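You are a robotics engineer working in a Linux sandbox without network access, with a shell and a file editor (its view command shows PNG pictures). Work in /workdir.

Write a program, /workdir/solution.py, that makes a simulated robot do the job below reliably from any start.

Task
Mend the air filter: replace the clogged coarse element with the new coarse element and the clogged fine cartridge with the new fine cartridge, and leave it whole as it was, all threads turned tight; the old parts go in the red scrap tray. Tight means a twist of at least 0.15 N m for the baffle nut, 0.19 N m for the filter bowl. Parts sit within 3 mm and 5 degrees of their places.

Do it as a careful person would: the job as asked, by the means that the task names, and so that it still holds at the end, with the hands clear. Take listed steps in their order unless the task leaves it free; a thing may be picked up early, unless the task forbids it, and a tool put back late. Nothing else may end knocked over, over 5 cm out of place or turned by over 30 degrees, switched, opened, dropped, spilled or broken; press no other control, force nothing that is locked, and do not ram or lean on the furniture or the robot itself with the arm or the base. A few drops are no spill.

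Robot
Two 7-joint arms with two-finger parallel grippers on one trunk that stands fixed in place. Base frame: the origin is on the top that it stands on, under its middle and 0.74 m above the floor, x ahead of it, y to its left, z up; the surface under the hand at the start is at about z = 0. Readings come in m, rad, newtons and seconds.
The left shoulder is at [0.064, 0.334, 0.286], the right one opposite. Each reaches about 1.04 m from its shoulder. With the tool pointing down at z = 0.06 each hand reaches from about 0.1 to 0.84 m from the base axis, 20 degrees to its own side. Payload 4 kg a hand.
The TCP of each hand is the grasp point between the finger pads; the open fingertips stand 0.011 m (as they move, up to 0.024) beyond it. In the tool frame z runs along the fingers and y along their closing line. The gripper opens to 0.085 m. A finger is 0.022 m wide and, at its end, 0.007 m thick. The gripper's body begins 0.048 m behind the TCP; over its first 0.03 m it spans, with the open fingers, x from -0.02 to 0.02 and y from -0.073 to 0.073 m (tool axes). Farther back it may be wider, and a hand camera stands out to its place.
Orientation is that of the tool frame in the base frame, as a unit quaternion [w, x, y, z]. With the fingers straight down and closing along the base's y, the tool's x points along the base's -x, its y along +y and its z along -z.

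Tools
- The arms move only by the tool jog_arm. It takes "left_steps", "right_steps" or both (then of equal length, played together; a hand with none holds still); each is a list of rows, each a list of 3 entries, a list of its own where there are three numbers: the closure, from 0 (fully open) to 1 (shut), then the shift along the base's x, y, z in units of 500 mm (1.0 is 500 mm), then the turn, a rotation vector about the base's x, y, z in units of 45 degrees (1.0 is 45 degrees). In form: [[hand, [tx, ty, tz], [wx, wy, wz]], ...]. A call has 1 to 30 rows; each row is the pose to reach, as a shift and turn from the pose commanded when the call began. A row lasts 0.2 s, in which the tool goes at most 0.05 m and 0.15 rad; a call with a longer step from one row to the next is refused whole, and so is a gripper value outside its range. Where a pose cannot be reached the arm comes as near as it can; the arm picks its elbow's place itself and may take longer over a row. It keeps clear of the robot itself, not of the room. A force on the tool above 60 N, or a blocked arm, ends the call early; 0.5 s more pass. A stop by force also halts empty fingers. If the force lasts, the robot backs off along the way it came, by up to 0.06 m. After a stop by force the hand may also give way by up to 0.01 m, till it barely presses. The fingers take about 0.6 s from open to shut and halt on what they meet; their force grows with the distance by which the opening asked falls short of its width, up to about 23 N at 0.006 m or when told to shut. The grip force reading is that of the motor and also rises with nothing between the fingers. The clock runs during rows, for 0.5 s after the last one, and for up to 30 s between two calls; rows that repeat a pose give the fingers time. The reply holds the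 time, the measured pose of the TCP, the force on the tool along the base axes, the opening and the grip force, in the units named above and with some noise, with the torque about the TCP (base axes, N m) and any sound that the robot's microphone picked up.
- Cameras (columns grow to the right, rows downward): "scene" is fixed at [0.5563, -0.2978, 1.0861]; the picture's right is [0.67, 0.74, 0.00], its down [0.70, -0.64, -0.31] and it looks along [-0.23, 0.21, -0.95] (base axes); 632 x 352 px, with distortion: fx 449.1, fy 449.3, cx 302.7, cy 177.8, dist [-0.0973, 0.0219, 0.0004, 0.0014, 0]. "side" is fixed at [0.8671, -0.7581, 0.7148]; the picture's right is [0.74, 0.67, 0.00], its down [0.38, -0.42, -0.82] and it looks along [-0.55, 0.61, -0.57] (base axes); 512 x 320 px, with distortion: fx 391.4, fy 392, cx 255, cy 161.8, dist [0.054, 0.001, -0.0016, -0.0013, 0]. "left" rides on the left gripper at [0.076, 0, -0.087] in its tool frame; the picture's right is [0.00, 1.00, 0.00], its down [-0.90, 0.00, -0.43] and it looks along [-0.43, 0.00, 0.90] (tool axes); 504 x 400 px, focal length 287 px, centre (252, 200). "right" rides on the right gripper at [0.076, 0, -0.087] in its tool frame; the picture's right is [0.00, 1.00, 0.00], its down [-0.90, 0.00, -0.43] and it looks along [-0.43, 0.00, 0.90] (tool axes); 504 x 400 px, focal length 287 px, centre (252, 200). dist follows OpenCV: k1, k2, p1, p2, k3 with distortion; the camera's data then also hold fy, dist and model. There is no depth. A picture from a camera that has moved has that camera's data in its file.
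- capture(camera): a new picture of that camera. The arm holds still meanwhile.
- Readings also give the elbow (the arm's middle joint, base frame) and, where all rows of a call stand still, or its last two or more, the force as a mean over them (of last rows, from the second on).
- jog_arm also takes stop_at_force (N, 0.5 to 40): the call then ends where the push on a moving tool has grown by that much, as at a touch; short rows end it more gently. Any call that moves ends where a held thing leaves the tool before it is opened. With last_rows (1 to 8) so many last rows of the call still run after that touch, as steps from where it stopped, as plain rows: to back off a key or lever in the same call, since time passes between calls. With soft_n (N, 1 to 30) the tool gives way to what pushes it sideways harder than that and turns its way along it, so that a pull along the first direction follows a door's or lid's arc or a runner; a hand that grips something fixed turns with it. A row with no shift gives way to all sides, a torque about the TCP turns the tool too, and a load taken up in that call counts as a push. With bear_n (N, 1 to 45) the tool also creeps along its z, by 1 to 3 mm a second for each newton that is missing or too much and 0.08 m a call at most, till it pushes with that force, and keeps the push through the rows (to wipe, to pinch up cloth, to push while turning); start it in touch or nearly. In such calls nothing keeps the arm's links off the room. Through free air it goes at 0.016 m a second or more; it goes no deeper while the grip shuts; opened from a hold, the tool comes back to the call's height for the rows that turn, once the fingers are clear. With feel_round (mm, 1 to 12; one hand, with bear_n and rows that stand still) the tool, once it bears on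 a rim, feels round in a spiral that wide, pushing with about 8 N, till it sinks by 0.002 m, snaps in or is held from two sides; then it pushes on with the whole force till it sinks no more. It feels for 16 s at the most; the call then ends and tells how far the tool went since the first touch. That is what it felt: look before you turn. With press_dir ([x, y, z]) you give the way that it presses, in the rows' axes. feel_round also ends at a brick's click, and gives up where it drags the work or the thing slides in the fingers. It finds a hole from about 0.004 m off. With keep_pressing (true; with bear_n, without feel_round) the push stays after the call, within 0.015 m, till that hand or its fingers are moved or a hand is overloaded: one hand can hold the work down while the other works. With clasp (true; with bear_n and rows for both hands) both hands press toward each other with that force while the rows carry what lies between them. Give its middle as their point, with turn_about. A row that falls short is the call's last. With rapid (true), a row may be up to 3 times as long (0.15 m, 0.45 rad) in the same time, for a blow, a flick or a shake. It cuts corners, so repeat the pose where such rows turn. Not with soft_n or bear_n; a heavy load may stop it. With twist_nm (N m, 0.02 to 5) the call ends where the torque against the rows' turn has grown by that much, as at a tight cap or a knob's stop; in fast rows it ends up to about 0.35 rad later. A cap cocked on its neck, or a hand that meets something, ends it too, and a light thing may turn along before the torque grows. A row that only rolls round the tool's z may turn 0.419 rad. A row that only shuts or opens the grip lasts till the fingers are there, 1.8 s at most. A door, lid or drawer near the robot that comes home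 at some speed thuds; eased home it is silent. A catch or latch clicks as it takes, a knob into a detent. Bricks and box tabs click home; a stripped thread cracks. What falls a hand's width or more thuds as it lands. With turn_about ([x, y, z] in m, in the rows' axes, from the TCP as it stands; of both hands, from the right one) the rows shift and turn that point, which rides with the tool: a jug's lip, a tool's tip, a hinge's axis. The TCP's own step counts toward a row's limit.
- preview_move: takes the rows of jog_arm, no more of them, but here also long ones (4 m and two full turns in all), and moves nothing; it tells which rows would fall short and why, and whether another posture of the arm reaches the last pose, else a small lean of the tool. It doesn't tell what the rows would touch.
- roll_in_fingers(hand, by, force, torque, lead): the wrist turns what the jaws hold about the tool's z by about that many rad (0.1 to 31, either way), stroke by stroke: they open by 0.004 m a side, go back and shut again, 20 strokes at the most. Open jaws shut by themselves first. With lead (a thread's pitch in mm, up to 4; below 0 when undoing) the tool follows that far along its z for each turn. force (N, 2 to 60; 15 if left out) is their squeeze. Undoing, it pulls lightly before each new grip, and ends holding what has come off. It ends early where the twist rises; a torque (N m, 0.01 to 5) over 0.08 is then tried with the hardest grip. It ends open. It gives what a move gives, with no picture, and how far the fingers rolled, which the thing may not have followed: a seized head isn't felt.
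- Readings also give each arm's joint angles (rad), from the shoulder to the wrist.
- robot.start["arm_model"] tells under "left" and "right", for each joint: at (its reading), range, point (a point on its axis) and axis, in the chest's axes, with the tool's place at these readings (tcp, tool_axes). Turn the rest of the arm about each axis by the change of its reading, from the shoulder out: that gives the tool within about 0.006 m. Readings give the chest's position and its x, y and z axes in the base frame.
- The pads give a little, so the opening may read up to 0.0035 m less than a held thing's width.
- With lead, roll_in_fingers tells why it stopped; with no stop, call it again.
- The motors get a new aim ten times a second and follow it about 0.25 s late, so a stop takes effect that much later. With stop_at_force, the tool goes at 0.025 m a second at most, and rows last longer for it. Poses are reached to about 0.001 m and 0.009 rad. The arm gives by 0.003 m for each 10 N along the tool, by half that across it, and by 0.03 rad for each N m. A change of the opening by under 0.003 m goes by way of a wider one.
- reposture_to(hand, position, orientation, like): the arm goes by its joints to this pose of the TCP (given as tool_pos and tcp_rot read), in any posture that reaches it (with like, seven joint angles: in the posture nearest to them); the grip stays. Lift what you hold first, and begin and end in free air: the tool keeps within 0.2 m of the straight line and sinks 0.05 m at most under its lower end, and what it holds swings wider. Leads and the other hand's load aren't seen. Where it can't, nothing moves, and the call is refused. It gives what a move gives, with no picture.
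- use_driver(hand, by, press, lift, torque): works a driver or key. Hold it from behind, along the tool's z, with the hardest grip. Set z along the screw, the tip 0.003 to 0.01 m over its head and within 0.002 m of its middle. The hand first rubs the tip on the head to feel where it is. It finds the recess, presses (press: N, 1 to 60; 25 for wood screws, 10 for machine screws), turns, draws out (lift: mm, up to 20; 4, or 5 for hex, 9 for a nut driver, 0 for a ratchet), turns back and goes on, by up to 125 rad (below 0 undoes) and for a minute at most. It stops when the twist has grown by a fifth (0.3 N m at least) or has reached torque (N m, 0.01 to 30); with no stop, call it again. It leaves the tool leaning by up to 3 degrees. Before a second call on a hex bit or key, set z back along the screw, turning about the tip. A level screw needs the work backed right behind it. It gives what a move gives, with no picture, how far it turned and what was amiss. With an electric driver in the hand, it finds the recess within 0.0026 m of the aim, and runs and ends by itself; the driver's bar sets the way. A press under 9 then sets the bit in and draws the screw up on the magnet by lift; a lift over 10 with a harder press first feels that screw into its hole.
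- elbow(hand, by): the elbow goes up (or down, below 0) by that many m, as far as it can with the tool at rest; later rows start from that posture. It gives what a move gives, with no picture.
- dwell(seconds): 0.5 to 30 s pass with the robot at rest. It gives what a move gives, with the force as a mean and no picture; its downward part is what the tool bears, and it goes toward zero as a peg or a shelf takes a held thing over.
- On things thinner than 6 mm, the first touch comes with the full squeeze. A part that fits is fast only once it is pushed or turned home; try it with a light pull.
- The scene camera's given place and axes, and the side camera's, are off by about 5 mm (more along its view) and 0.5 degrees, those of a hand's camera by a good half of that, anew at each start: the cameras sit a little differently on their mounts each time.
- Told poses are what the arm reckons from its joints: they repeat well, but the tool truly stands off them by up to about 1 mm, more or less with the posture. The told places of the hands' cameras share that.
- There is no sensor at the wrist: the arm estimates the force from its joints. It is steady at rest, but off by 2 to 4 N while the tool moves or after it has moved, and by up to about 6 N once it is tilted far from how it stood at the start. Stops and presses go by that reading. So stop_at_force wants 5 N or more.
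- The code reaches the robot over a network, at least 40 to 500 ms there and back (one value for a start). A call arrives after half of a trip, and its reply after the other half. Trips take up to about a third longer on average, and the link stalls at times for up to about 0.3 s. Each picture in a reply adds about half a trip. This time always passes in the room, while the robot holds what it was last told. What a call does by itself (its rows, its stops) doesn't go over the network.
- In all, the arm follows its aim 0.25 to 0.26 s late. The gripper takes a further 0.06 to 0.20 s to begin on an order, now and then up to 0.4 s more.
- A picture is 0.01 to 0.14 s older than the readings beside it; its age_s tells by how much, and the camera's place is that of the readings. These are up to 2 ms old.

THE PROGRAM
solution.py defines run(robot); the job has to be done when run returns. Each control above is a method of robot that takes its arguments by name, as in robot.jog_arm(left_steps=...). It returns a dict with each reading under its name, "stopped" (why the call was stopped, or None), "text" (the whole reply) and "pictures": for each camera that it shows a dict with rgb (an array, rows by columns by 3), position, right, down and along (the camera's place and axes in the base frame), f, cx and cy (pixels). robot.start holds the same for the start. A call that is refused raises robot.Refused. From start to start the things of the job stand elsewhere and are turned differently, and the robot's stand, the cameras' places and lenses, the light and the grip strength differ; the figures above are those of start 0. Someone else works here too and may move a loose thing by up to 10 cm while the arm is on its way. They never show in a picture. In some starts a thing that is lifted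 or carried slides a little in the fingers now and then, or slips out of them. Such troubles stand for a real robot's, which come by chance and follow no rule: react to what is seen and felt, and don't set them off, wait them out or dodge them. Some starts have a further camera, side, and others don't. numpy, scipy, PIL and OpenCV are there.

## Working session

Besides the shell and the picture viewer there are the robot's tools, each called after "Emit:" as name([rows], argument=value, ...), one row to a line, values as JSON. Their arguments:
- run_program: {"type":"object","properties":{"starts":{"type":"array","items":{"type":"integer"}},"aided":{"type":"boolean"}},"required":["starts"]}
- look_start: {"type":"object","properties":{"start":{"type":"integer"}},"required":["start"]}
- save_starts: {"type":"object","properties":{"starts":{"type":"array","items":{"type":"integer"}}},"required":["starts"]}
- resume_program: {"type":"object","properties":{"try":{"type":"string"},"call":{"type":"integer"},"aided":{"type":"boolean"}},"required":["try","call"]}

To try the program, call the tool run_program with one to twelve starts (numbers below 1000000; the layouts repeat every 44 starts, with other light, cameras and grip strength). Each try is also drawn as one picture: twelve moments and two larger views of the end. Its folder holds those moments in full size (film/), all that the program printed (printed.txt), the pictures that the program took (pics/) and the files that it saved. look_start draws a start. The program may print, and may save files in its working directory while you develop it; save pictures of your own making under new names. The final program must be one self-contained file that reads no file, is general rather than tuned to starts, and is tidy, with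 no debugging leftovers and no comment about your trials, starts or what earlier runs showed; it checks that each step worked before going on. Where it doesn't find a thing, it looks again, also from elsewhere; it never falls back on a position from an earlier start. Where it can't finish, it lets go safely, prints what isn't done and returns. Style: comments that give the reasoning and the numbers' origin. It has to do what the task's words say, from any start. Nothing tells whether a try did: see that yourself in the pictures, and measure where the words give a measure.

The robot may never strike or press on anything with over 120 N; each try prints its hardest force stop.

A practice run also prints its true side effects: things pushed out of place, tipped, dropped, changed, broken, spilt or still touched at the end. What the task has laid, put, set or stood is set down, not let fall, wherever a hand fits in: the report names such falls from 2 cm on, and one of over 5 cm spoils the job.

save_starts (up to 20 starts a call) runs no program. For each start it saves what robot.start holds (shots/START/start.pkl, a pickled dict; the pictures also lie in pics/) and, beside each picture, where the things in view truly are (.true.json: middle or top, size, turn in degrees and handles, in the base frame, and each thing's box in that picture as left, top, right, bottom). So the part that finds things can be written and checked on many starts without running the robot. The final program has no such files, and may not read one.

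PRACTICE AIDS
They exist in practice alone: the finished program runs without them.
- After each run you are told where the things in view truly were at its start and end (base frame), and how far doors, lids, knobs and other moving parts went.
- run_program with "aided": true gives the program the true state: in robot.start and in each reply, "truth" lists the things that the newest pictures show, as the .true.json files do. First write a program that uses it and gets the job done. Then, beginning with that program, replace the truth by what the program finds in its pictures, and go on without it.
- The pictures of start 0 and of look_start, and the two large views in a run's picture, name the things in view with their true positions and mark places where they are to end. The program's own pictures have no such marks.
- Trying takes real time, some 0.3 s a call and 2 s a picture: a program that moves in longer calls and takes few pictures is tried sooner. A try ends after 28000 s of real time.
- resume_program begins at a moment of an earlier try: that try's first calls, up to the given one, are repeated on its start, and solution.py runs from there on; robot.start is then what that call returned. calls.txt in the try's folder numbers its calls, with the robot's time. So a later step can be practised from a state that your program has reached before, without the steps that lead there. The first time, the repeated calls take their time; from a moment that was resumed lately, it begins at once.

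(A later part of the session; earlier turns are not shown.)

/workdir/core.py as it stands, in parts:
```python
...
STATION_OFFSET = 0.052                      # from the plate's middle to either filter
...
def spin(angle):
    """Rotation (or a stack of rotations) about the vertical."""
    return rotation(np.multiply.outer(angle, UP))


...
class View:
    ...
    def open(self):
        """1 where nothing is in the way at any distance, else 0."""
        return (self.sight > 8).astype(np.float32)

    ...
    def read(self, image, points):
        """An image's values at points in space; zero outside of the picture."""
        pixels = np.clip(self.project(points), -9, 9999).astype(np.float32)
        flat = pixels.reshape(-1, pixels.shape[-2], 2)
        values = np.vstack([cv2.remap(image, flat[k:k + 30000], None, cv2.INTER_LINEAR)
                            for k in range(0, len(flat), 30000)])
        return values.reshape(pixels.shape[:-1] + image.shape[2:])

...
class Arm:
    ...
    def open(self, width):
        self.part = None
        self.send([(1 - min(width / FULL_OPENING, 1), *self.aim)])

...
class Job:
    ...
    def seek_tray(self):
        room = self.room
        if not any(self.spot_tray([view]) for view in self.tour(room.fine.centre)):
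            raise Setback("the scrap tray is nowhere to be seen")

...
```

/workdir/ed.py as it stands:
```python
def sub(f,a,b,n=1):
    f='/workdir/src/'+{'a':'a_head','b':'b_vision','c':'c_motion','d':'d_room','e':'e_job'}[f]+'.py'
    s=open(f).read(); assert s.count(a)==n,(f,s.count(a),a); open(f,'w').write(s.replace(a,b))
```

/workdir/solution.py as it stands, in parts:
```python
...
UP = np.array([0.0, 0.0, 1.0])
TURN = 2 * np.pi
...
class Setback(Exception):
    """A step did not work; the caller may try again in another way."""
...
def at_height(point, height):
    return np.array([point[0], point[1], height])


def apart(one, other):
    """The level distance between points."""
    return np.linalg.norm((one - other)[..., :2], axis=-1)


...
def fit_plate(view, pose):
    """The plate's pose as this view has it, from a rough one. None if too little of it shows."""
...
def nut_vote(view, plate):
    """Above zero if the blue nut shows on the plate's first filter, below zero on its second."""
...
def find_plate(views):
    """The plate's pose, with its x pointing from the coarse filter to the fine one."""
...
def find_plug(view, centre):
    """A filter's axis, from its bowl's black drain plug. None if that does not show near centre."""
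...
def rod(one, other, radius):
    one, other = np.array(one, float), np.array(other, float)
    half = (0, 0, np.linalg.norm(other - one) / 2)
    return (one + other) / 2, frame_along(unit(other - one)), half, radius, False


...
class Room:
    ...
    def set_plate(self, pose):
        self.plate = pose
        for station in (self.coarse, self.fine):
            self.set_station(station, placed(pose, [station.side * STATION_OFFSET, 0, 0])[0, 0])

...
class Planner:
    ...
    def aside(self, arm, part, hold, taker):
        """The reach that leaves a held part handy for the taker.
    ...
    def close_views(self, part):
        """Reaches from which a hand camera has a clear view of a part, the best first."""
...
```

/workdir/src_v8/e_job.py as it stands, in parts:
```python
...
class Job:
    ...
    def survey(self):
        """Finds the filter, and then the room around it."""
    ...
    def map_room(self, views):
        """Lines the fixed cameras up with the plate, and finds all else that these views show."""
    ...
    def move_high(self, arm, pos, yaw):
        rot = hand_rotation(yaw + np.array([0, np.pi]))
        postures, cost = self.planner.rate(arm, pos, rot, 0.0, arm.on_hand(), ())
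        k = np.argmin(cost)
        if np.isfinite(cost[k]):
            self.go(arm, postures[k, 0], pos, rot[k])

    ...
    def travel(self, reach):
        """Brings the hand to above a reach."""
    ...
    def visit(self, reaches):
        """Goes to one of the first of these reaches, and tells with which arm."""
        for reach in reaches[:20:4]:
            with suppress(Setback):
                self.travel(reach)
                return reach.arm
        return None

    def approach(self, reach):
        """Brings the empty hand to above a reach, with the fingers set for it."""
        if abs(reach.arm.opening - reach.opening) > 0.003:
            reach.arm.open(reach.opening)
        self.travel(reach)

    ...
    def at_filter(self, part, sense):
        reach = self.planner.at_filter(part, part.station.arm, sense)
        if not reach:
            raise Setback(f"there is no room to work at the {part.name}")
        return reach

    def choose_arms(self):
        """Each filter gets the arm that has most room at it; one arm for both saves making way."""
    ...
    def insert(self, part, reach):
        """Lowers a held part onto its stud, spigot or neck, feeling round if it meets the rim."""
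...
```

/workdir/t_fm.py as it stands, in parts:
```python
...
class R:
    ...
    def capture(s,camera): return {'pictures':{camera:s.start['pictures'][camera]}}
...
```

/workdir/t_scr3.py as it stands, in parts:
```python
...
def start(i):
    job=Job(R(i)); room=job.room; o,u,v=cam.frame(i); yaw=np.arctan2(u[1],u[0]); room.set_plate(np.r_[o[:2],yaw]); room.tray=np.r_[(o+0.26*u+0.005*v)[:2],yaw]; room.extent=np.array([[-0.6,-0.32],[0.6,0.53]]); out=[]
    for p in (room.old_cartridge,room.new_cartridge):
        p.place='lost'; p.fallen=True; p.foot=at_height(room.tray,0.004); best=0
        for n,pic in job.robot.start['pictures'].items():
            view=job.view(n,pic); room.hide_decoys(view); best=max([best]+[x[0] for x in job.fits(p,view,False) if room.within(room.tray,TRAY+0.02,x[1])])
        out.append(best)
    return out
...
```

View /workdir/v/m.png

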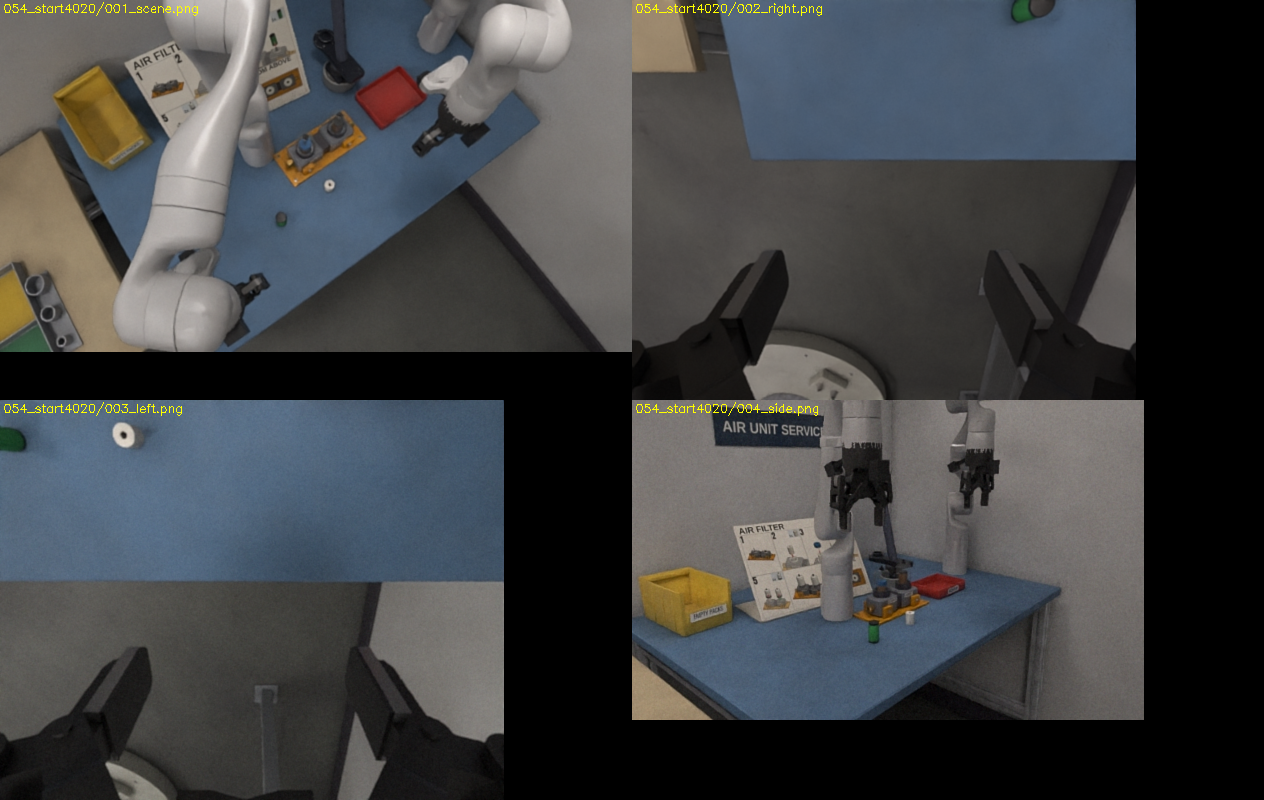

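```bash
cd /workdir && cat > /tmp/e1.py <<'EOF'
import sys; sys.path.insert(0,'/workdir')
from ed import sub
sub('a','(shoulder - 0.05 * UP, shoulder, 0.064)]','(shoulder - 0.05 * UP, shoulder, 0.058)]')
sub('c','own - 0.005),','own - 0.009),')
sub('c','''        return [rod(points[1], points[3], 0.075), rod(points[3], points[5], 0.07),
''','''        armpit = 0.9 * points[1] + 0.1 * points[3]      # the shoulder counts with the column
        return [rod(armpit, points[3], 0.07), rod(points[3], points[5], 0.07),
''')
sub('e','''        for reach in reaches[:20:4]:
            with suppress(Setback):
                self.travel(reach)
''','''        for reach in reaches[:20:4]:
            with suppress(Setback):
                self.approach(reach)
''')
sub('e','''        self.offsets = {}       # corrections to the told places of the fixed cameras
''','''        self.offsets = {}       # corrections to the told places of the fixed cameras
        self.surveys = 0        # how often the whole bench has been looked over
''')
sub('e','''        for count in range(5):
            views = {name: self.capture(name) for name in self.robot.start["pictures"]}
            plate = find_plate(views.values())
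            if plate is not None:
                room.set_plate(plate)
                return self.map_room(views)
            # The arms hide it. Drawn in high up they show more, and turned they look another way.
            for arm in self.arms:
                shoulder = at_height(arm.chain.points[1], 0.42)
                self.move_high(arm, shoulder + (0.2 + 0.05 * count, 0, 0), count * TURN / 5)
        raise Setback("the filter is nowhere to be seen")
''','''        for _ in range(5):
            # Each further look is from elsewhere: drawn in high up and turned, the arms show more.
            for arm in self.arms if self.surveys else ():
                ahead = (0.2 + 0.05 * ((self.surveys - 1) % 5), 0, 0)
                self.move_high(arm, at_height(arm.chain.points[1], 0.42) + ahead, self.surveys - 1)
            self.surveys += 1
            views = {name: self.capture(name) for name in self.robot.start["pictures"]}
            plate = find_plate(views.values())
            if plate is not None:
                room.set_plate(plate)
                return self.map_room(views)
        raise Setback("the filter is nowhere to be seen")
''')
sub('e','''        if not reach:
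            raise Setback(f"there is no room to work at the {part.name}")
        return reach
''','''        if not reach:
            self.choose_arms()
            self.room.doubt_plate()
            raise Setback(f"there is no room to work at the {part.name}")
        return reach
''')
sub('e','''            cost, out = reach.cost if reach else 99, apart(bowl.foot, arm.chain.points[0])
''','''            cost, out = reach.cost if reach else 99, apart(bowl.station.centre, arm.chain.points[0])
''')
sub('e','''            self.choose_arms()
            reach = self.at_filter(room.coarse_bowl, 1)
            self.approach(reach)
            views = {name: self.capture(name) for name in self.fixed + [reach.arm.side]}
            close = views[reach.arm.side]
            plate, axis = fit_plate(close, room.plate), find_plug(close, room.coarse.centre)
            if axis is None:
                room.plate = None
                self.planner.failed.append(reach)
                raise Setback("the filter does not show from close by")
''','''            self.choose_arms()
            # The rough map may leave no room right above the filter; then the look is from aside.
            reach = planner.at_filter(room.coarse_bowl, room.coarse.arm, 1)
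            arm = (reach and self.visit([reach])) or self.visit(planner.close_views(room.coarse_bowl))
            views = {name: self.capture(name) for name in self.fixed + [arm.side]} if arm else {}
            axis = arm and find_plug(views[arm.side], room.coarse.centre)
            if axis is None:
                room.doubt_plate()
                planner.failed += [reach] if reach else []
                raise Setback("the filter does not show from close by")
            plate = fit_plate(views[arm.side], room.plate)
''')
sub('e','swapped = nut_vote(close, plate) < -0.1','swapped = nut_vote(views[arm.side], plate) < -0.1')
sub('e','''        room = self.room
        if room.plate is None:
            self.survey()
''','''        room, planner = self.room, self.planner
        if room.plate is None:
            self.survey()
''')
sub('e','''            if not swapped:
                break
        if room.tray is None:
''','''            if not swapped:
                break
        self.choose_arms()
        if room.tray is None:
''')
sub('e','''            elif not self.room.coarse.felt:
                self.room.plate = None
            raise
''','''            self.room.doubt_plate()
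            raise
''')
sub('d','''    def set_station(self, station, centre):
''','''    def doubt_plate(self):
        """Has the filter looked for anew, unless a hand has already felt where it is."""
        if not self.coarse.felt:
            self.plate = None

    def set_station(self, station, centre):
''')
EOF
python /tmp/e1.py && ./build.sh && awk 'length>100' solution.py; grep -n "def prepare" -A48 src/e_job.py; python t_fm.py '[16,4020,11016,11060,11104,11192,11280]' | cut -c1-70
```

```text
2340 solution.py
            arm = (reach and self.visit([reach])) or self.visit(planner.close_views(room.coarse_bowl))
420:    def prepare(self):
421-        """Sees everything that the job needs before the filter is opened."""
422-        room, planner = self.room, self.planner
423-        if room.plate is None:
424-            self.survey()
425-        for _ in range(3):
426-            self.choose_arms()
427-            # The rough map may leave no room right above the filter; then the look is from aside.
428-            reach = planner.at_filter(room.coarse_bowl, room.coarse.arm, 1)
429-            arm = (reach and self.visit([reach])) or self.visit(planner.close_views(room.coarse_bowl))
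430-            views = {name: self.capture(name) for name in self.fixed + [arm.side]} if arm else {}
431-            axis = arm and find_plug(views[arm.side], room.coarse.centre)
432-            if axis is None:
433-                room.doubt_plate()
434-                planner.failed += [reach] if reach else []
435-                raise Setback("the filter does not show from close by")
436-            plate = fit_plate(views[arm.side], room.plate)
437-            # From here the plate's ends are hidden, so it gives only the direction.
438-            yaw = (room.plate if plate is None else plate)[2]
439-            plate = axis + spin(yaw) @ (STATION_OFFSET, 0, yaw)
440-            swapped = nut_vote(views[arm.side], plate) < -0.1
441-            if swapped:
442-                room.extent, room.leaflet = -room.extent[::-1], None
443-            room.set_plate(plate + [0, 0, np.pi * swapped])
444-            self.map_room(views)
445-            if not swapped:
446-                break
447-        self.choose_arms()
448-        if room.tray is None:
449-            self.seek_tray()
450-        for part in (room.new_element, room.new_cartridge):
451-            if part.place == "lost":
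452-                self.seek(part)
453-
454-    def feel_axis(self, part, reach):
455-        """Finds a filter's axis by touch: a grip on a fixed part draws the hand onto its middle.
456-
457-        One grip tells the place along its closing line, so two that cross tell all of it.
458-        """
459-        room, arm, station = self.room, reach.arm, part.station
460-        lines, places = [arm.rot[:2, 1]], [arm.rot[:2, 1] @ arm.pos[:2]]
461-        for sense in (1, -1) * 3:
462-            arm.regrip(part, reach.pos, sense * min(reach.turn, np.pi / 2))
463-            lines, places = [lines[-1], arm.rot[:2, 1]], [places[-1], arm.rot[:2, 1] @ arm.pos[:2]]
464-            before, reach.pos = reach.pos, at_height(np.linalg.solve(lines, places), reach.pos[2])
465-            if sense < 0 and np.linalg.norm(reach.pos - before) < 0.001:
466-                break
467-        if not room.coarse.felt:    # the whole plate was seen off by as much
468-            room.set_plate(room.plate + at_height(reach.pos - station.centre, 0))
16 (16) err [ 1.  4. -1.] ll cost [2.8, 1.4] parts [12, 8] leaf [-0.13
4020 (16) err [-1. -7. -0.] ll cost [4.7, 1.4] parts [6, 22] leaf [-0.
11016 (16) err [ -7. -13.  -0.] ll cost [None, 1.4] parts [19, 15] lea
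11060 (16) err [-11.  -4.  -0.] ll cost [5.6, 1.4] parts [14, 12] leaf
11104 (16) err [-6. -5.  1.] ll cost [5.1, 1.4] parts [14, 9] leaf [-0
11192 (16) err [  1. -12.   0.] ll cost [5.1, 1.4] parts [15, 9] leaf 
11280 (16) err [-2. -3.  1.] ll cost [4.0, 1.4] parts [7, 6] leaf [-0.
```

```bash
cd /workdir && python - <<'EOF'
import re
s=open('src/e_job.py').read()
a=s.index('    def prepare(self):'); b=s.index('        if room.tray is None:\n            self.seek_tray()\n        for part in (room.new_element')
new='''    def check_plate(self):
        """Refines the filter's pose with a hand camera. Tells whether this look settles it."""
        room, planner = self.room, self.planner
        self.choose_arms()
        reach = planner.at_filter(room.coarse_bowl, room.coarse.arm, 1)
        # The rough map may leave no room right above the filter; then a look from aside is first.
        above = reach and self.visit([reach])
        arm = above or self.visit(planner.close_views(room.coarse_bowl))
        views = {name: self.capture(name) for name in self.fixed + [arm.side]} if arm else {}
        axis = find_plug(views[arm.side], room.coarse.centre) if arm else None
        if axis is None:
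            room.doubt_plate()
            planner.failed += [reach] if above else []
            raise Setback("the filter does not show from close by")
        # From here the plate's ends are hidden, so it gives only the direction.
        plate = fit_plate(views[arm.side], room.plate)
        yaw = (room.plate if plate is None else plate)[2]
        plate = axis + spin(yaw) @ (STATION_OFFSET, 0, yaw)
        swapped = nut_vote(views[arm.side], plate) < -0.1
        if swapped:
            room.extent, room.leaflet = -room.extent[::-1], None
        room.set_plate(plate + [0, 0, np.pi * swapped])
        self.map_room(views)
        return above and not swapped

    def prepare(self):
        """Sees everything that the job needs before the filter is opened."""
        room = self.room
        if room.plate is None:
            self.survey()
        for _ in range(3):
            if self.check_plate():
                break
'''
open('src/e_job.py','w').write(s[:a]+new+s[b:])
EOF
./build.sh dev_log.py && awk 'length>100' core.py; cat dev_log.py | head -60; python mock.py '[0,1,16,32,6]'
```

```text
2404 solution.py


# ---- DEV
import time as _time, traceback as _tb, sys as _sys
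class Spy:
    def __init__(s, robot):
        s._r = robot; s.start = robot.start; s.Refused = robot.Refused; s.f = open('log.txt', 'w'); s.n = 0; s.t = robot.start['t']; s.truth = {}; s.cpu=_time.process_time(); s.q={h:robot.start[h+'_joint angles'] for h in ('left','right')}
        s.keep(robot.start)
    def keep(s, r):
        for t in r.get('truth', []) or []:
            if 'centre' in t: s.truth[t['name']] = t
    def log(s, *a): print(*a, file=s.f, flush=True)
    def __getattr__(s, name):
        def f(**k):
            s.n += 1; cpu=_time.process_time()-s.cpu
            who = []; fr = _sys._getframe(1)
            while fr and len(who) < 9:
                if fr.f_code.co_name not in ('call', 'send', 'follow', 'attempt', 'run', '<module>', '<genexpr>'): who.append(fr.f_code.co_name)
                if fr.f_code.co_name=='attempt': break
                fr = fr.f_back
            t0 = s.t; q0 = s.q.get(k.get('hand'))
            try: r = getattr(s._r, name)(**k)
            except Exception as e: s.log(s.n, 'REFUSED', name, e); raise
            s.keep(r); s.t = r.get('t', s.t)
            h = k.get('hand') or ('left' if 'left_steps' in k else 'right' if 'right_steps' in k else None)
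            out = '%3d %6.1f %s' % (s.n, s.t, '<'.join(who[:4]))
            if cpu>1.5: out+=' cpu%.0f'%cpu
            if h:
                R = Rotation.from_quat(np.roll(r[h + '_tcp_rot'], -1)).as_matrix(); q = r[h + '_joint angles']
                out += ' %s%s p(%.4f %.4f %.4f) y%.2f tl%.3f o%.4f F(%.0f %.0f %.0f) T%.2f q3 %.2f q7 %.2f' % (h[0], '' if name == 'jog_arm' else ':' + name[:4], *r[h + '_tool_pos'], np.arctan2(-R[1, 0], -R[0, 0]), np.arccos(min(1, -R[2, 2])), r[h + '_opening'], *r[h + '_contact_force'], r[h + '_wrist_torque'][2], q[2], q[6])
                if name=='jog_arm': out+=' n%d'%len(k[h+'_steps'])
                if name=='reposture_to': out+=' dq %.2f %.2f dt %.1f off %.2f'%(np.abs(np.array(q)-q0)[:6].max(),abs(q[6]-q0[6]),s.t-t0-cpu,np.abs(np.array(q)-k['like']).max())
                s.q[h]=q
            else: out += ' %s %s' % (name, k)
            if r.get('stopped'): out += ' STOP ' + r['stopped'][:70]
            for w in ('short', 'sound', 'felt', 'sank'):
                if w in r.get('text', ''):
                    i = r['text'].find(w); out += ' TXT ' + r['text'][max(0, i - 50):i + 90].replace('\n', ' '); break
            s.log(out); s.cpu=_time.process_time(); return r
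        return f
NAMES = {'new element': 'new coarse element', 'new cartridge': 'new fine cartridge', 'clogged element': 'clogged coarse element', 'clogged cartridge': 'clogged fine cartridge', 'baffle nut': 'baffle nut'}
class LJob(Job):
    def spot_part(s, part, views, near=0.0):
        ok = super().spot_part(part, views, near); t = s.robot.truth.get(NAMES.get(part.name))
        s.robot.log('   SPOT', part.name, ok, ok and part.middle.round(4), ok and part.axis.round(2), 'err', ok and t and (1000 * (part.middle - t['centre'])).round(1))
        return ok
    def map_room(s, views):
        super().map_room(views); r = s.room
        s.robot.log('   ROOM plate', r.plate.round(4), 'coarse', r.coarse.centre.round(4), 'tray', r.tray, 'leaf', r.leaflet, 'bin', r.bin, r.bin_score, r.extent.round(2).tolist())
    def attempt(s, step, *a):
        s.robot.log('STEP', step.__name__, [p.name for p in a]); return super().attempt(step, *a)
    def recover(s):
        s.robot.log('RECOVER'); return super().recover()
_init = Setback.__init__
def run(robot):
    spy = Spy(robot)
    def init(self, *a): _init(self, *a); spy.log('SETBACK', *a)
    Setback.__init__ = init
    LJob(spy).run(); print('t', round(spy.t), 'calls', spy.n)
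Both inserts are replaced, all threads are tight, the old parts are scrapped.
== 0 t 812 calls 251 cpu 12 q3 1.15 rep 22 ['right', 'right'] [ 1. 11.  0.] (True, 'bench', 'bench', True, 0.51, [[-0.6, -0.33], [0.6, 0.53]]) 
Both inserts are replaced, all threads are tight, the old parts are scrapped.
== 1 t 920 calls 284 cpu 13 q3 0.74 rep 39 ['left', 'left'] [ 2.  9. -0.] (True, 'bench', 'bench', True, 0.62, [[-0.6, -0.32], [0.61, 0.53]]) 
Both inserts are replaced, all threads are tight, the old parts are scrapped.
== 16 t 847 calls 264 cpu 9 q3 0.87 rep 22 ['left', 'left'] [ 1.  4. -1.] (True, 'bench', 'bench', True, 0.62, [[-0.61, -0.31], [0.6, 0.53]]) 
Both inserts are replaced, all threads are tight, the old parts are scrapped.
== 32 t 745 calls 231 cpu 8 q3 0.82 rep 12 ['left', 'left'] [-0.  6. -0.] (True, 'bench', 'bench', True, 0.71, [[-0.56, -0.32], [0.6, 0.54]]) 
Both inserts are replaced, all threads are tight, the old parts are scrapped.
== 6 t 788 calls 238 cpu 8 q3 0.75 rep 24 ['right', 'right'] [6. 1. 1.] (True, 'bench', 'bench', True, 1.0, [[-0.6, -0.31], [0.59, 0.54]]) 
```

Emit:
run_program(starts=[4020,11016,11060,11192,4066,4089])

```text
start 4020: the program ran to its end; ended at 873 s after 320 calls; force stops 0; side effects: none; picture: runs/058_start4020/film.png
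truly, at the start (base frame, m): new coarse element middle [0.259, -0.229, 0.017], turned 135.0 degrees; new fine cartridge middle [0.262, -0.388, 0.028], turned -74.0 degrees; baffle nut middle [0.15, -0.232, 0.102], turned 90.0 degrees; filter bowl middle [0.15, -0.232, 0.109], turned 90.0 degrees; filter bowl middle [0.15, -0.128, 0.109], turned 90.0 degrees; clogged coarse element middle [0.15, -0.232, 0.079], turned 90.0 degrees; clogged fine cartridge middle [0.15, -0.128, 0.09], turned 90.0 degrees; red scrap tray top [0.145, 0.08, 0.004], turned 90.0 degrees; red scrap tray middle [0.145, 0.08, 0.018], turned 90.0 degrees
truly, at the end (base frame, m): new coarse element middle [0.15, -0.232, 0.079], turned 126.0 degrees; new fine cartridge middle [0.151, -0.128, 0.09], turned -43.0 degrees; baffle nut middle [0.15, -0.232, 0.102], turned -130.0 degrees; filter bowl middle [0.15, -0.232, 0.109], turned -56.0 degrees; filter bowl middle [0.15, -0.128, 0.109], turned -136.0 degrees; clogged coarse element middle [0.163, 0.063, 0.021], turned 68.0 degrees; clogged fine cartridge middle [0.127, 0.082, 0.032], turned 101.0 degrees; red scrap tray top [0.145, 0.08, 0.004], turned 90.0 degrees; filter leaflet middle [-0.13, -0.298, 0.133], turned 83.0 degrees; red scrap tray middle [0.145, 0.08, 0.018], turned 90.0 degrees
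Both inserts are replaced, all threads are tight, the old parts are scrapped.
t 873 calls 320

start 11016: the program ran to its end; ended at 849 s after 303 calls; force stops 0; side effects: none; picture: runs/058_start11016/film.png
truly, at the start (base frame, m): new coarse element middle [0.259, -0.229, 0.017], turned 135.0 degrees; new fine cartridge middle [0.262, -0.388, 0.028], turned -74.0 degrees; baffle nut middle [0.15, -0.232, 0.102], turned 90.0 degrees; filter bowl middle [0.15, -0.232, 0.109], turned 90.0 degrees; filter bowl middle [0.15, -0.128, 0.109], turned 90.0 degrees; clogged coarse element middle [0.15, -0.232, 0.079], turned 90.0 degrees; clogged fine cartridge middle [0.15, -0.128, 0.09], turned 90.0 degrees; red scrap tray top [0.145, 0.08, 0.004], turned 90.0 degrees
truly, at the end (base frame, m): new coarse element middle [0.15, -0.233, 0.079], turned 125.0 degrees; new fine cartridge middle [0.15, -0.127, 0.09], turned -76.0 degrees; baffle nut middle [0.15, -0.232, 0.102], turned -150.0 degrees; filter bowl middle [0.15, -0.232, 0.109], turned -155.0 degrees; filter bowl middle [0.15, -0.128, 0.109], turned 157.0 degrees; clogged coarse element middle [0.164, 0.056, 0.021], turned 68.0 degrees; clogged fine cartridge middle [0.141, 0.098, 0.032], turned 56.0 degrees; red scrap tray top [0.145, 0.08, 0.004], turned 90.0 degrees; filter leaflet middle [-0.13, -0.298, 0.133], turned 83.0 degrees; parts bin middle [-0.25, -0.64, 0.063], turned 93.0 degrees; red scrap tray middle [0.145, 0.08, 0.018], turned 90.0 degrees
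Setback: the fingers shut to 0.000 m, not on the baffle nut
Both inserts are replaced, all threads are tight, the old parts are scrapped.
t 848 calls 303

start 11060: the program ran to its end; ended at 826 s after 288 calls; force stops 0; side effects: none; picture: runs/058_start11060/film.png
truly, at the start (base frame, m): new coarse element middle [0.259, -0.229, 0.017], turned 135.0 degrees; new fine cartridge middle [0.262, -0.388, 0.028], turned -74.0 degrees; baffle nut middle [0.15, -0.232, 0.102], turned 90.0 degrees; filter bowl middle [0.15, -0.232, 0.109], turned 90.0 degrees; filter bowl middle [0.15, -0.128, 0.109], turned 90.0 degrees; clogged coarse element middle [0.15, -0.232, 0.079], turned 90.0 degrees; clogged fine cartridge middle [0.15, -0.128, 0.09], turned 90.0 degrees; red scrap tray top [0.145, 0.08, 0.004], turned 90.0 degrees; red scrap tray middle [0.145, 0.08, 0.018], turned 90.0 degrees
truly, at the end (base frame, m): new coarse element middle [0.15, -0.233, 0.079], turned 112.0 degrees; new fine cartridge middle [0.15, -0.129, 0.09], turned -65.0 degrees; baffle nut middle [0.15, -0.232, 0.102], turned 151.0 degrees; filter bowl middle [0.15, -0.232, 0.109], turned -165.0 degrees; filter bowl middle [0.15, -0.128, 0.109], turned 173.0 degrees; clogged coarse element middle [0.158, 0.059, 0.021], turned 79.0 degrees; clogged fine cartridge middle [0.14, 0.103, 0.032], turned 79.0 degrees; red scrap tray top [0.145, 0.08, 0.004], turned 90.0 degrees; filter leaflet middle [-0.13, -0.298, 0.133], turned 83.0 degrees; parts bin middle [-0.25, -0.64, 0.063], turned 93.0 degrees; red scrap tray middle [0.145, 0.08, 0.018], turned 90.0 degrees
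Both inserts are replaced, all threads are tight, the old parts are scrapped.
t 826 calls 288

start 11192: the program ran to its end; ended at 885 s after 288 calls; force stops 0; side effects: none; picture: runs/058_start11192/film.png
truly, at the start (base frame, m): new coarse element middle [0.259, -0.229, 0.017], turned 135.0 degrees; new fine cartridge middle [0.262, -0.388, 0.028], turned -74.0 degrees; baffle nut middle [0.15, -0.232, 0.102], turned 90.0 degrees; filter bowl middle [0.15, -0.232, 0.109], turned 90.0 degrees; filter bowl middle [0.15, -0.128, 0.109], turned 90.0 degrees; clogged coarse element middle [0.15, -0.232, 0.079], turned 90.0 degrees; clogged fine cartridge middle [0.15, -0.128, 0.09], turned 90.0 degrees; red scrap tray top [0.145, 0.08, 0.004], turned 90.0 degrees; red scrap tray middle [0.145, 0.08, 0.018], turned 90.0 degrees
truly, at the end (base frame, m): new coarse element middle [0.151, -0.233, 0.079], turned 112.0 degrees; new fine cartridge middle [0.15, -0.128, 0.09], turned -66.0 degrees; baffle nut middle [0.15, -0.232, 0.102], turned 125.0 degrees; filter bowl middle [0.15, -0.232, 0.109], turned -55.0 degrees; filter bowl middle [0.15, -0.128, 0.109], turned -166.0 degrees; clogged coarse element middle [0.14, 0.056, 0.021], turned 46.0 degrees; clogged fine cartridge middle [0.144, 0.098, 0.032], turned 56.0 degrees; red scrap tray top [0.145, 0.08, 0.004], turned 90.0 degrees; filter leaflet middle [-0.13, -0.298, 0.133], turned 83.0 degrees; parts bin middle [-0.25, -0.64, 0.063], turned 93.0 degrees; red scrap tray middle [0.145, 0.08, 0.018], turned 90.0 degrees
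Both inserts are replaced, all threads are tight, the old parts are scrapped.
t 885 calls 288

start 4066: the program ran to its end; ended at 929 s after 342 calls; force stops 0; side effects: none; picture: runs/058_start4066/film.png
truly, at the start (base frame, m): new coarse element middle [0.378, -0.15, 0.017], turned 79.0 degrees; new fine cartridge middle [0.104, 0.184, 0.028], turned -83.0 degrees; baffle nut middle [0.2, -0.118, 0.102], turned -90.0 degrees; filter bowl middle [0.2, -0.118, 0.109], turned -90.0 degrees; filter bowl middle [0.2, -0.222, 0.109], turned -90.0 degrees; clogged coarse element middle [0.2, -0.118, 0.079], turned -90.0 degrees; clogged fine cartridge middle [0.2, -0.222, 0.09], turned -90.0 degrees; red scrap tray top [0.205, -0.43, 0.004], turned -90.0 degrees; filter leaflet middle [0.524, -0.088, 0.133], turned -95.0 degrees; red scrap tray middle [0.205, -0.43, 0.018], turned -90.0 degrees
truly, at the end (base frame, m): new coarse element middle [0.2, -0.119, 0.079], turned 81.0 degrees; new fine cartridge middle [0.2, -0.223, 0.09], turned -146.0 degrees; baffle nut middle [0.2, -0.118, 0.102], turned 1.0 degrees; filter bowl middle [0.2, -0.118, 0.109], turned -49.0 degrees; filter bowl middle [0.2, -0.222, 0.109], turned -9.0 degrees; clogged coarse element middle [0.22, -0.448, 0.021], turned -78.0 degrees; clogged fine cartridge middle [0.207, -0.369, 0.032], turned -146.0 degrees; red scrap tray top [0.205, -0.43, 0.004], turned -90.0 degrees; filter leaflet middle [0.524, -0.088, 0.133], turned -95.0 degrees; red scrap tray middle [0.205, -0.43, 0.018], turned -90.0 degrees
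Setback: the left arm has no free way to [ 0.19 -0.37  0.1 ]
Both inserts are replaced, all threads are tight, the old parts are scrapped.
t 928 calls 342

start 4089: the program ran to its end; ended at 772 s after 269 calls; force stops 0; side effects: none; picture: runs/058_start4089/film.png
truly, at the start (base frame, m): new coarse element middle [0.025, -0.125, 0.017], turned -61.0 degrees; new fine cartridge middle [0.288, 0.183, 0.028], turned -124.0 degrees; baffle nut middle [0.2, -0.118, 0.102], turned -90.0 degrees; filter bowl middle [0.2, -0.118, 0.109], turned -90.0 degrees; filter bowl middle [0.2, -0.222, 0.109], turned -90.0 degrees; clogged coarse element middle [0.2, -0.118, 0.079], turned -90.0 degrees; clogged fine cartridge middle [0.2, -0.222, 0.09], turned -90.0 degrees; red scrap tray top [0.205, -0.43, 0.004], turned -90.0 degrees; filter leaflet middle [0.537, -0.079, 0.133], turned -82.0 degrees; red scrap tray middle [0.205, -0.43, 0.018], turned -90.0 degrees
truly, at the end (base frame, m): new coarse element middle [0.201, -0.118, 0.079], turned -75.0 degrees; new fine cartridge middle [0.2, -0.222, 0.09], turned 169.0 degrees; baffle nut middle [0.2, -0.118, 0.102], turned -56.0 degrees; filter bowl middle [0.2, -0.118, 0.109], turned -45.0 degrees; filter bowl middle [0.2, -0.222, 0.109], turned 47.0 degrees; clogged coarse element middle [0.189, -0.374, 0.021], turned -146.0 degrees; clogged fine cartridge middle [0.208, -0.416, 0.032], turned -124.0 degrees; red scrap tray top [0.205, -0.431, 0.004], turned -90.0 degrees; filter leaflet middle [0.537, -0.079, 0.133], turned -82.0 degrees; red scrap tray middle [0.205, -0.431, 0.018], turned -90.0 degrees
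Both inserts are replaced, all threads are tight, the old parts are scrapped.
t 772 calls 269
```

```bash
cd /workdir && head -28 runs/058_start11016/log.txt | cut -c1-170; grep -n -B7 -A12 SETBACK runs/058_start11016/log.txt | cut -c1-170; echo; grep -n -B8 -A6 SETBACK runs/058_start4066/log.txt | cut -c1-170; grep -c short runs/058*/log.txt
```

```text
STEP prepare []
  1    0.0 capture<survey<prepare capture {'camera': 'scene'}
  2    0.0 capture<survey<prepare capture {'camera': 'right'}
  3    0.0 capture<survey<prepare capture {'camera': 'left'}
  4    0.0 capture<survey<prepare capture {'camera': 'side'}
   SPOT new element True [ 0.2541 -0.2479  0.017 ] [0. 0. 1.] err None
   SPOT new cartridge True [ 0.2492 -0.3958  0.0275] [0. 0. 1.] err None
   ROOM plate [ 0.1431 -0.1938  1.5758] coarse [ 0.1433 -0.2458  0.    ] tray [0.13933881 0.07009904 1.57079633] leaf [-0.04475755 -0.31842145  1.46079633] bin [-0.267420
  5    6.1 reposture<drive<go<make_way cpu3 r:repo p(0.3674 -0.5879 0.3676) y-0.06 tl0.028 o0.0853 F(0 1 0) T0.06 q3 0.78 q7 -2.31 dq 0.57 0.24 dt 3.2 off 0.00
  6    8.4 reposture<drive<go<make_way r:repo p(0.2563 -0.6901 0.3864) y-0.13 tl0.033 o0.0853 F(1 2 -0) T0.02 q3 0.51 q7 -2.08 dq 0.58 0.24 dt 2.3 off 0.01
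  7   10.6 reposture<drive<go<make_way r:repo p(0.1111 -0.7436 0.4102) y-0.20 tl0.030 o0.0853 F(1 0 0) T-0.01 q3 0.30 q7 -1.82 dq 0.54 0.25 dt 2.2 off 0.04
  8   12.9 reposture<drive<go<make_way r:repo p(-0.0490 -0.7355 0.4402) y-0.29 tl0.006 o0.0853 F(-0 0 -0) T0.02 q3 0.06 q7 -1.58 dq 0.56 0.24 dt 2.3 off 0.06
  9   13.7 glide<drive<go<make_way r p(-0.0487 -0.7356 0.4401) y-0.29 tl0.006 o0.0853 F(0 1 0) T0.05 q3 0.06 q7 -1.58 n1
 10   16.8 drive<go<travel<approach l p(0.2632 -0.2463 0.1606) y0.79 tl0.499 o0.0853 F(1 1 -0) T0.04 q3 -0.06 q7 1.64 n12
 11   16.8 capture<check_plate<prepare capture {'camera': 'scene'}
 12   16.8 capture<check_plate<prepare capture {'camera': 'side'}
 13   16.8 capture<check_plate<prepare capture {'camera': 'left'}
   SPOT new element True [ 0.2568 -0.2262  0.017 ] [0. 0. 1.] err None
   SPOT new cartridge True [ 0.2595 -0.3855  0.0275] [0. 0. 1.] err None
   ROOM plate [ 0.1448 -0.1768  1.5711] coarse [ 0.1448 -0.2288  0.    ] tray [0.14167225 0.08730264 1.5637634 ] leaf [-0.04475755 -0.31842145  1.46079633] bin [-0.267420
 14   19.8 open<approach<visit<check_plate l p(0.2632 -0.2461 0.1602) y0.78 tl0.499 o0.0663 F(1 0 -0) T0.01 q3 -0.06 q7 1.65 n1
 15   23.6 drive<go<travel<approach l p(0.1446 -0.2288 0.1973) y1.97 tl0.004 o0.0663 F(2 -1 -1) T0.09 q3 0.45 q7 -0.03 n15
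 16   23.6 capture<check_plate<prepare capture {'camera': 'scene'}
 17   23.6 capture<check_plate<prepare capture {'camera': 'side'}
 18   23.6 capture<check_plate<prepare capture {'camera': 'left'}
   SPOT new element True [ 0.2576 -0.2399  0.017 ] [0. 0. 1.] err None
   SPOT new cartridge True [ 0.2582 -0.3963  0.0275] [0. 0. 1.] err None
   ROOM plate [ 0.1475 -0.1803  1.572 ] coarse [ 0.1476 -0.2323  0.    ] tray [0.13336289 0.09033714 1.56954633] leaf [-0.04475755 -0.31842145  1.46079633] bin [-0.267420
128-111  316.0 reposture<drive<go<travel l:repo p(0.3197 0.0202 0.1352) y-2.36 tl0.004 o0.0552 F(2 -1 -1) T-0.01 q3 -0.00 q7 -1.65 dq 0.40 0.00 dt 2.0 off 0.01
129-112  317.0 glide<drive<go<travel l p(0.3209 0.0194 0.1352) y-2.35 tl0.003 o0.0552 F(1 -0 -1) T0.04 q3 0.00 q7 -1.66 n1
130-113  317.0 capture<look<look_around<fetch capture {'camera': 'left'}
131-   SPOT baffle nut True [0.3237 0.0208 0.0065] [0. 0. 1.] err None
132-114  318.2 drive<go<travel<approach l p(0.3239 0.0213 0.1350) y-2.35 tl0.004 o0.0552 F(0 -1 -1) T0.08 q3 0.00 q7 -1.65 n1
133-115  323.2 feel_to<descend<grasp<fetch l p(0.3233 0.0210 0.0262) y-2.35 tl0.003 o0.0552 F(1 -0 0) T0.07 q3 0.01 q7 -1.64 n3
134-116  324.5 shut<grasp<fetch<fit l p(0.3232 0.0211 0.0263) y-2.35 tl0.003 o0.0000 F(1 -1 0) T0.07 q3 0.01 q7 -1.64 n1
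135:SETBACK the fingers shut to 0.000 m, not on the baffle nut
136-RECOVER
137-117  325.7 open<recover<recover l p(0.3232 0.0211 0.0263) y-2.35 tl0.003 o0.0496 F(1 -1 0) T0.08 q3 0.01 q7 -1.64 n1
138-118  330.0 feel_to<back_out<recover<recover l p(0.3238 0.0208 0.1168) y-2.35 tl0.003 o0.0496 F(1 -1 -0) T-0.04 q3 0.02 q7 -1.64 n3
139-119  331.1 open<approach<fetch<fit l p(0.3238 0.0207 0.1166) y-2.35 tl0.003 o0.0549 F(1 -0 -0) T-0.10 q3 0.02 q7 -1.64 n1
140-120  331.9 drive<go<travel<approach l p(0.3241 0.0205 0.1350) y-2.35 tl0.006 o0.0549 F(2 -1 -0) T-0.05 q3 0.02 q7 -1.64 n1
141-121  331.9 capture<look<look_around<fetch capture {'camera': 'left'}
142-   SPOT baffle nut True [0.2535 0.0568 0.0065] [0. 0. 1.] err None
143-122  333.8 drive<go<travel<approach l p(0.2532 0.0569 0.1346) y-2.75 tl0.004 o0.0549 F(1 -1 0) T0.04 q3 -0.09 q7 -1.40 n4
144-123  333.8 capture<look<look_around<fetch capture {'camera': 'left'}
145-   SPOT baffle nut True [0.2523 0.0558 0.0065] [0. 0. 1.] err None
146-124  335.0 drive<go<travel<approach l p(0.2522 0.0556 0.1351) y-2.75 tl0.003 o0.0549 F(1 -1 0) T-0.01 q3 -0.09 q7 -1.40 n1
147-125  340.0 feel_to<descend<grasp<fetch l p(0.2522 0.0559 0.0263) y-2.75 tl0.003 o0.0549 F(-0 -1 0) T0.24 q3 -0.04 q7 -1.43 n3

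71- 62  215.2 open<let_go<touch_down<set_down l p(0.0401 -0.1600 0.0264) y2.35 tl0.007 o0.0463 F(2 0 1) T0.17 q3 -0.02 q7 -0.84 n1
72- 63  216.3 glide<let_go<touch_down<set_down l p(0.0403 -0.1599 0.0923) y2.36 tl0.000 o0.0463 F(1 -0 -2) T-0.04 q3 -0.02 q7 -0.84 n2
73-STEP scrap ['clogged element']
74- 64  218.0 drive<go<travel<approach l p(0.2003 -0.1179 0.1670) y2.56 tl0.008 o0.0463 F(1 0 -2) T0.13 q3 0.02 q7 -0.66 n5
75- 65  221.3 feel_to<descend<take_off<scrap l p(0.2003 -0.1176 0.1014) y2.56 tl0.006 o0.0463 F(2 -0 -0) T0.26 q3 0.01 q7 -0.66 n2
76- 66  223.0 shut<take_off<scrap l p(0.2003 -0.1177 0.1017) y2.56 tl0.004 o0.0259 F(1 -0 -1) T0.23 q3 0.01 q7 -0.66 n1
77- 67  226.2 feel_to<probe<take_off<scrap l p(0.2001 -0.1172 0.1659) y2.56 tl0.004 o0.0259 F(0 1 -3) T-0.02 q3 0.01 q7 -0.67 n4
78- 68  229.2 drive<go<make_way<travel r p(0.0587 -0.6301 0.4395) y-0.04 tl0.003 o0.0852 F(1 1 -2) T-0.13 q3 0.32 q7 -1.62 n9
79:SETBACK the left arm has no free way to [ 0.19 -0.37  0.1 ]
80-RECOVER
81- 69  231.6 feel_to<back_out<recover<recover l p(0.1999 -0.1179 0.2103) y2.56 tl0.004 o0.0259 F(2 2 -2) T-0.01 q3 0.01 q7 -0.67 n3
82- 70  234.8 drive<go<travel<set_down l p(0.3194 0.0403 0.1043) y2.75 tl0.002 o0.0259 F(-1 1 -2) T0.20 q3 0.09 q7 -0.38 n12
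83- 71  234.8 capture<look<look_around<set_down capture {'camera': 'left'}
84- 72  236.2 drive<go<travel<set_down l p(0.3201 0.0396 0.1051) y2.75 tl0.006 o0.0259 F(2 -0 -3) T0.07 q3 0.09 q7 -0.37 n1
85- 73  239.9 feel_to<probe<lower<touch_down l p(0.3203 0.0400 0.0394) y2.75 tl0.006 o0.0259 F(1 1 0) T0.16 q3 0.07 q7 -0.35 n4 STOP stopped in row 4 (left hand): the for
runs/058_start11016/log.txt:0
runs/058_start11060/log.txt:0
runs/058_start11192/log.txt:0
runs/058_start4020/log.txt:0
runs/058_start4066/log.txt:0
runs/058_start4089/log.txt:0
```

Emit:
save_starts(starts=[12321,12322,12323,12324,12326,12328,12330,12333,12335,12338,12339,12344,12347,12348,12350,12352,12357,12359,12361,12363])

```text
shots/12321: start.pkl, pics/000_scene.true.json, pics/000_right.true.json, pics/000_left.true.json, pics/000_side.true.json
shots/12322: start.pkl, pics/000_scene.true.json, pics/000_right.true.json, pics/000_left.true.json, pics/000_side.true.json
shots/12323: start.pkl, pics/000_scene.true.json, pics/000_right.true.json, pics/000_left.true.json, pics/000_side.true.json
shots/12324: start.pkl, pics/000_scene.true.json, pics/000_right.true.json, pics/000_left.true.json, pics/000_side.true.json
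shots/12326: start.pkl, pics/000_scene.true.json, pics/000_right.true.json, pics/000_left.true.json, pics/000_side.true.json
shots/12328: start.pkl, pics/000_scene.true.json, pics/000_right.true.json, pics/000_left.true.json, pics/000_side.true.json
shots/12330: start.pkl, pics/000_scene.true.json, pics/000_right.true.json, pics/000_left.true.json, pics/000_side.true.json
shots/12333: start.pkl, pics/000_scene.true.json, pics/000_right.true.json, pics/000_left.true.json, pics/000_side.true.json
shots/12335: start.pkl, pics/000_scene.true.json, pics/000_right.true.json, pics/000_left.true.json, pics/000_side.true.json
shots/12338: start.pkl, pics/000_scene.true.json, pics/000_right.true.json, pics/000_left.true.json, pics/000_side.true.json
shots/12339: start.pkl, pics/000_scene.true.json, pics/000_right.true.json, pics/000_left.true.json, pics/000_side.true.json
shots/12344: start.pkl, pics/000_scene.true.json, pics/000_right.true.json, pics/000_left.true.json, pics/000_side.true.json
shots/12347: start.pkl, pics/000_scene.true.json, pics/000_right.true.json, pics/000_left.true.json, pics/000_side.true.json
shots/12348: start.pkl, pics/000_scene.true.json, pics/000_right.true.json, pics/000_left.true.json, pics/000_side.true.json
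shots/12350: start.pkl, pics/000_scene.true.json, pics/000_right.true.json, pics/000_left.true.json, pics/000_side.true.json
shots/12352: start.pkl, pics/000_scene.true.json, pics/000_right.true.json, pics/000_left.true.json, pics/000_side.true.json
shots/12357: start.pkl, pics/000_scene.true.json, pics/000_right.true.json, pics/000_left.true.json, pics/000_side.true.json
shots/12359: start.pkl, pics/000_scene.true.json, pics/000_right.true.json, pics/000_left.true.json, pics/000_side.true.json
shots/12361: start.pkl, pics/000_scene.true.json, pics/000_right.true.json, pics/000_left.true.json, pics/000_side.true.json
shots/12363: start.pkl, pics/000_scene.true.json, pics/000_right.true.json, pics/000_left.true.json, pics/000_side.true.json
```

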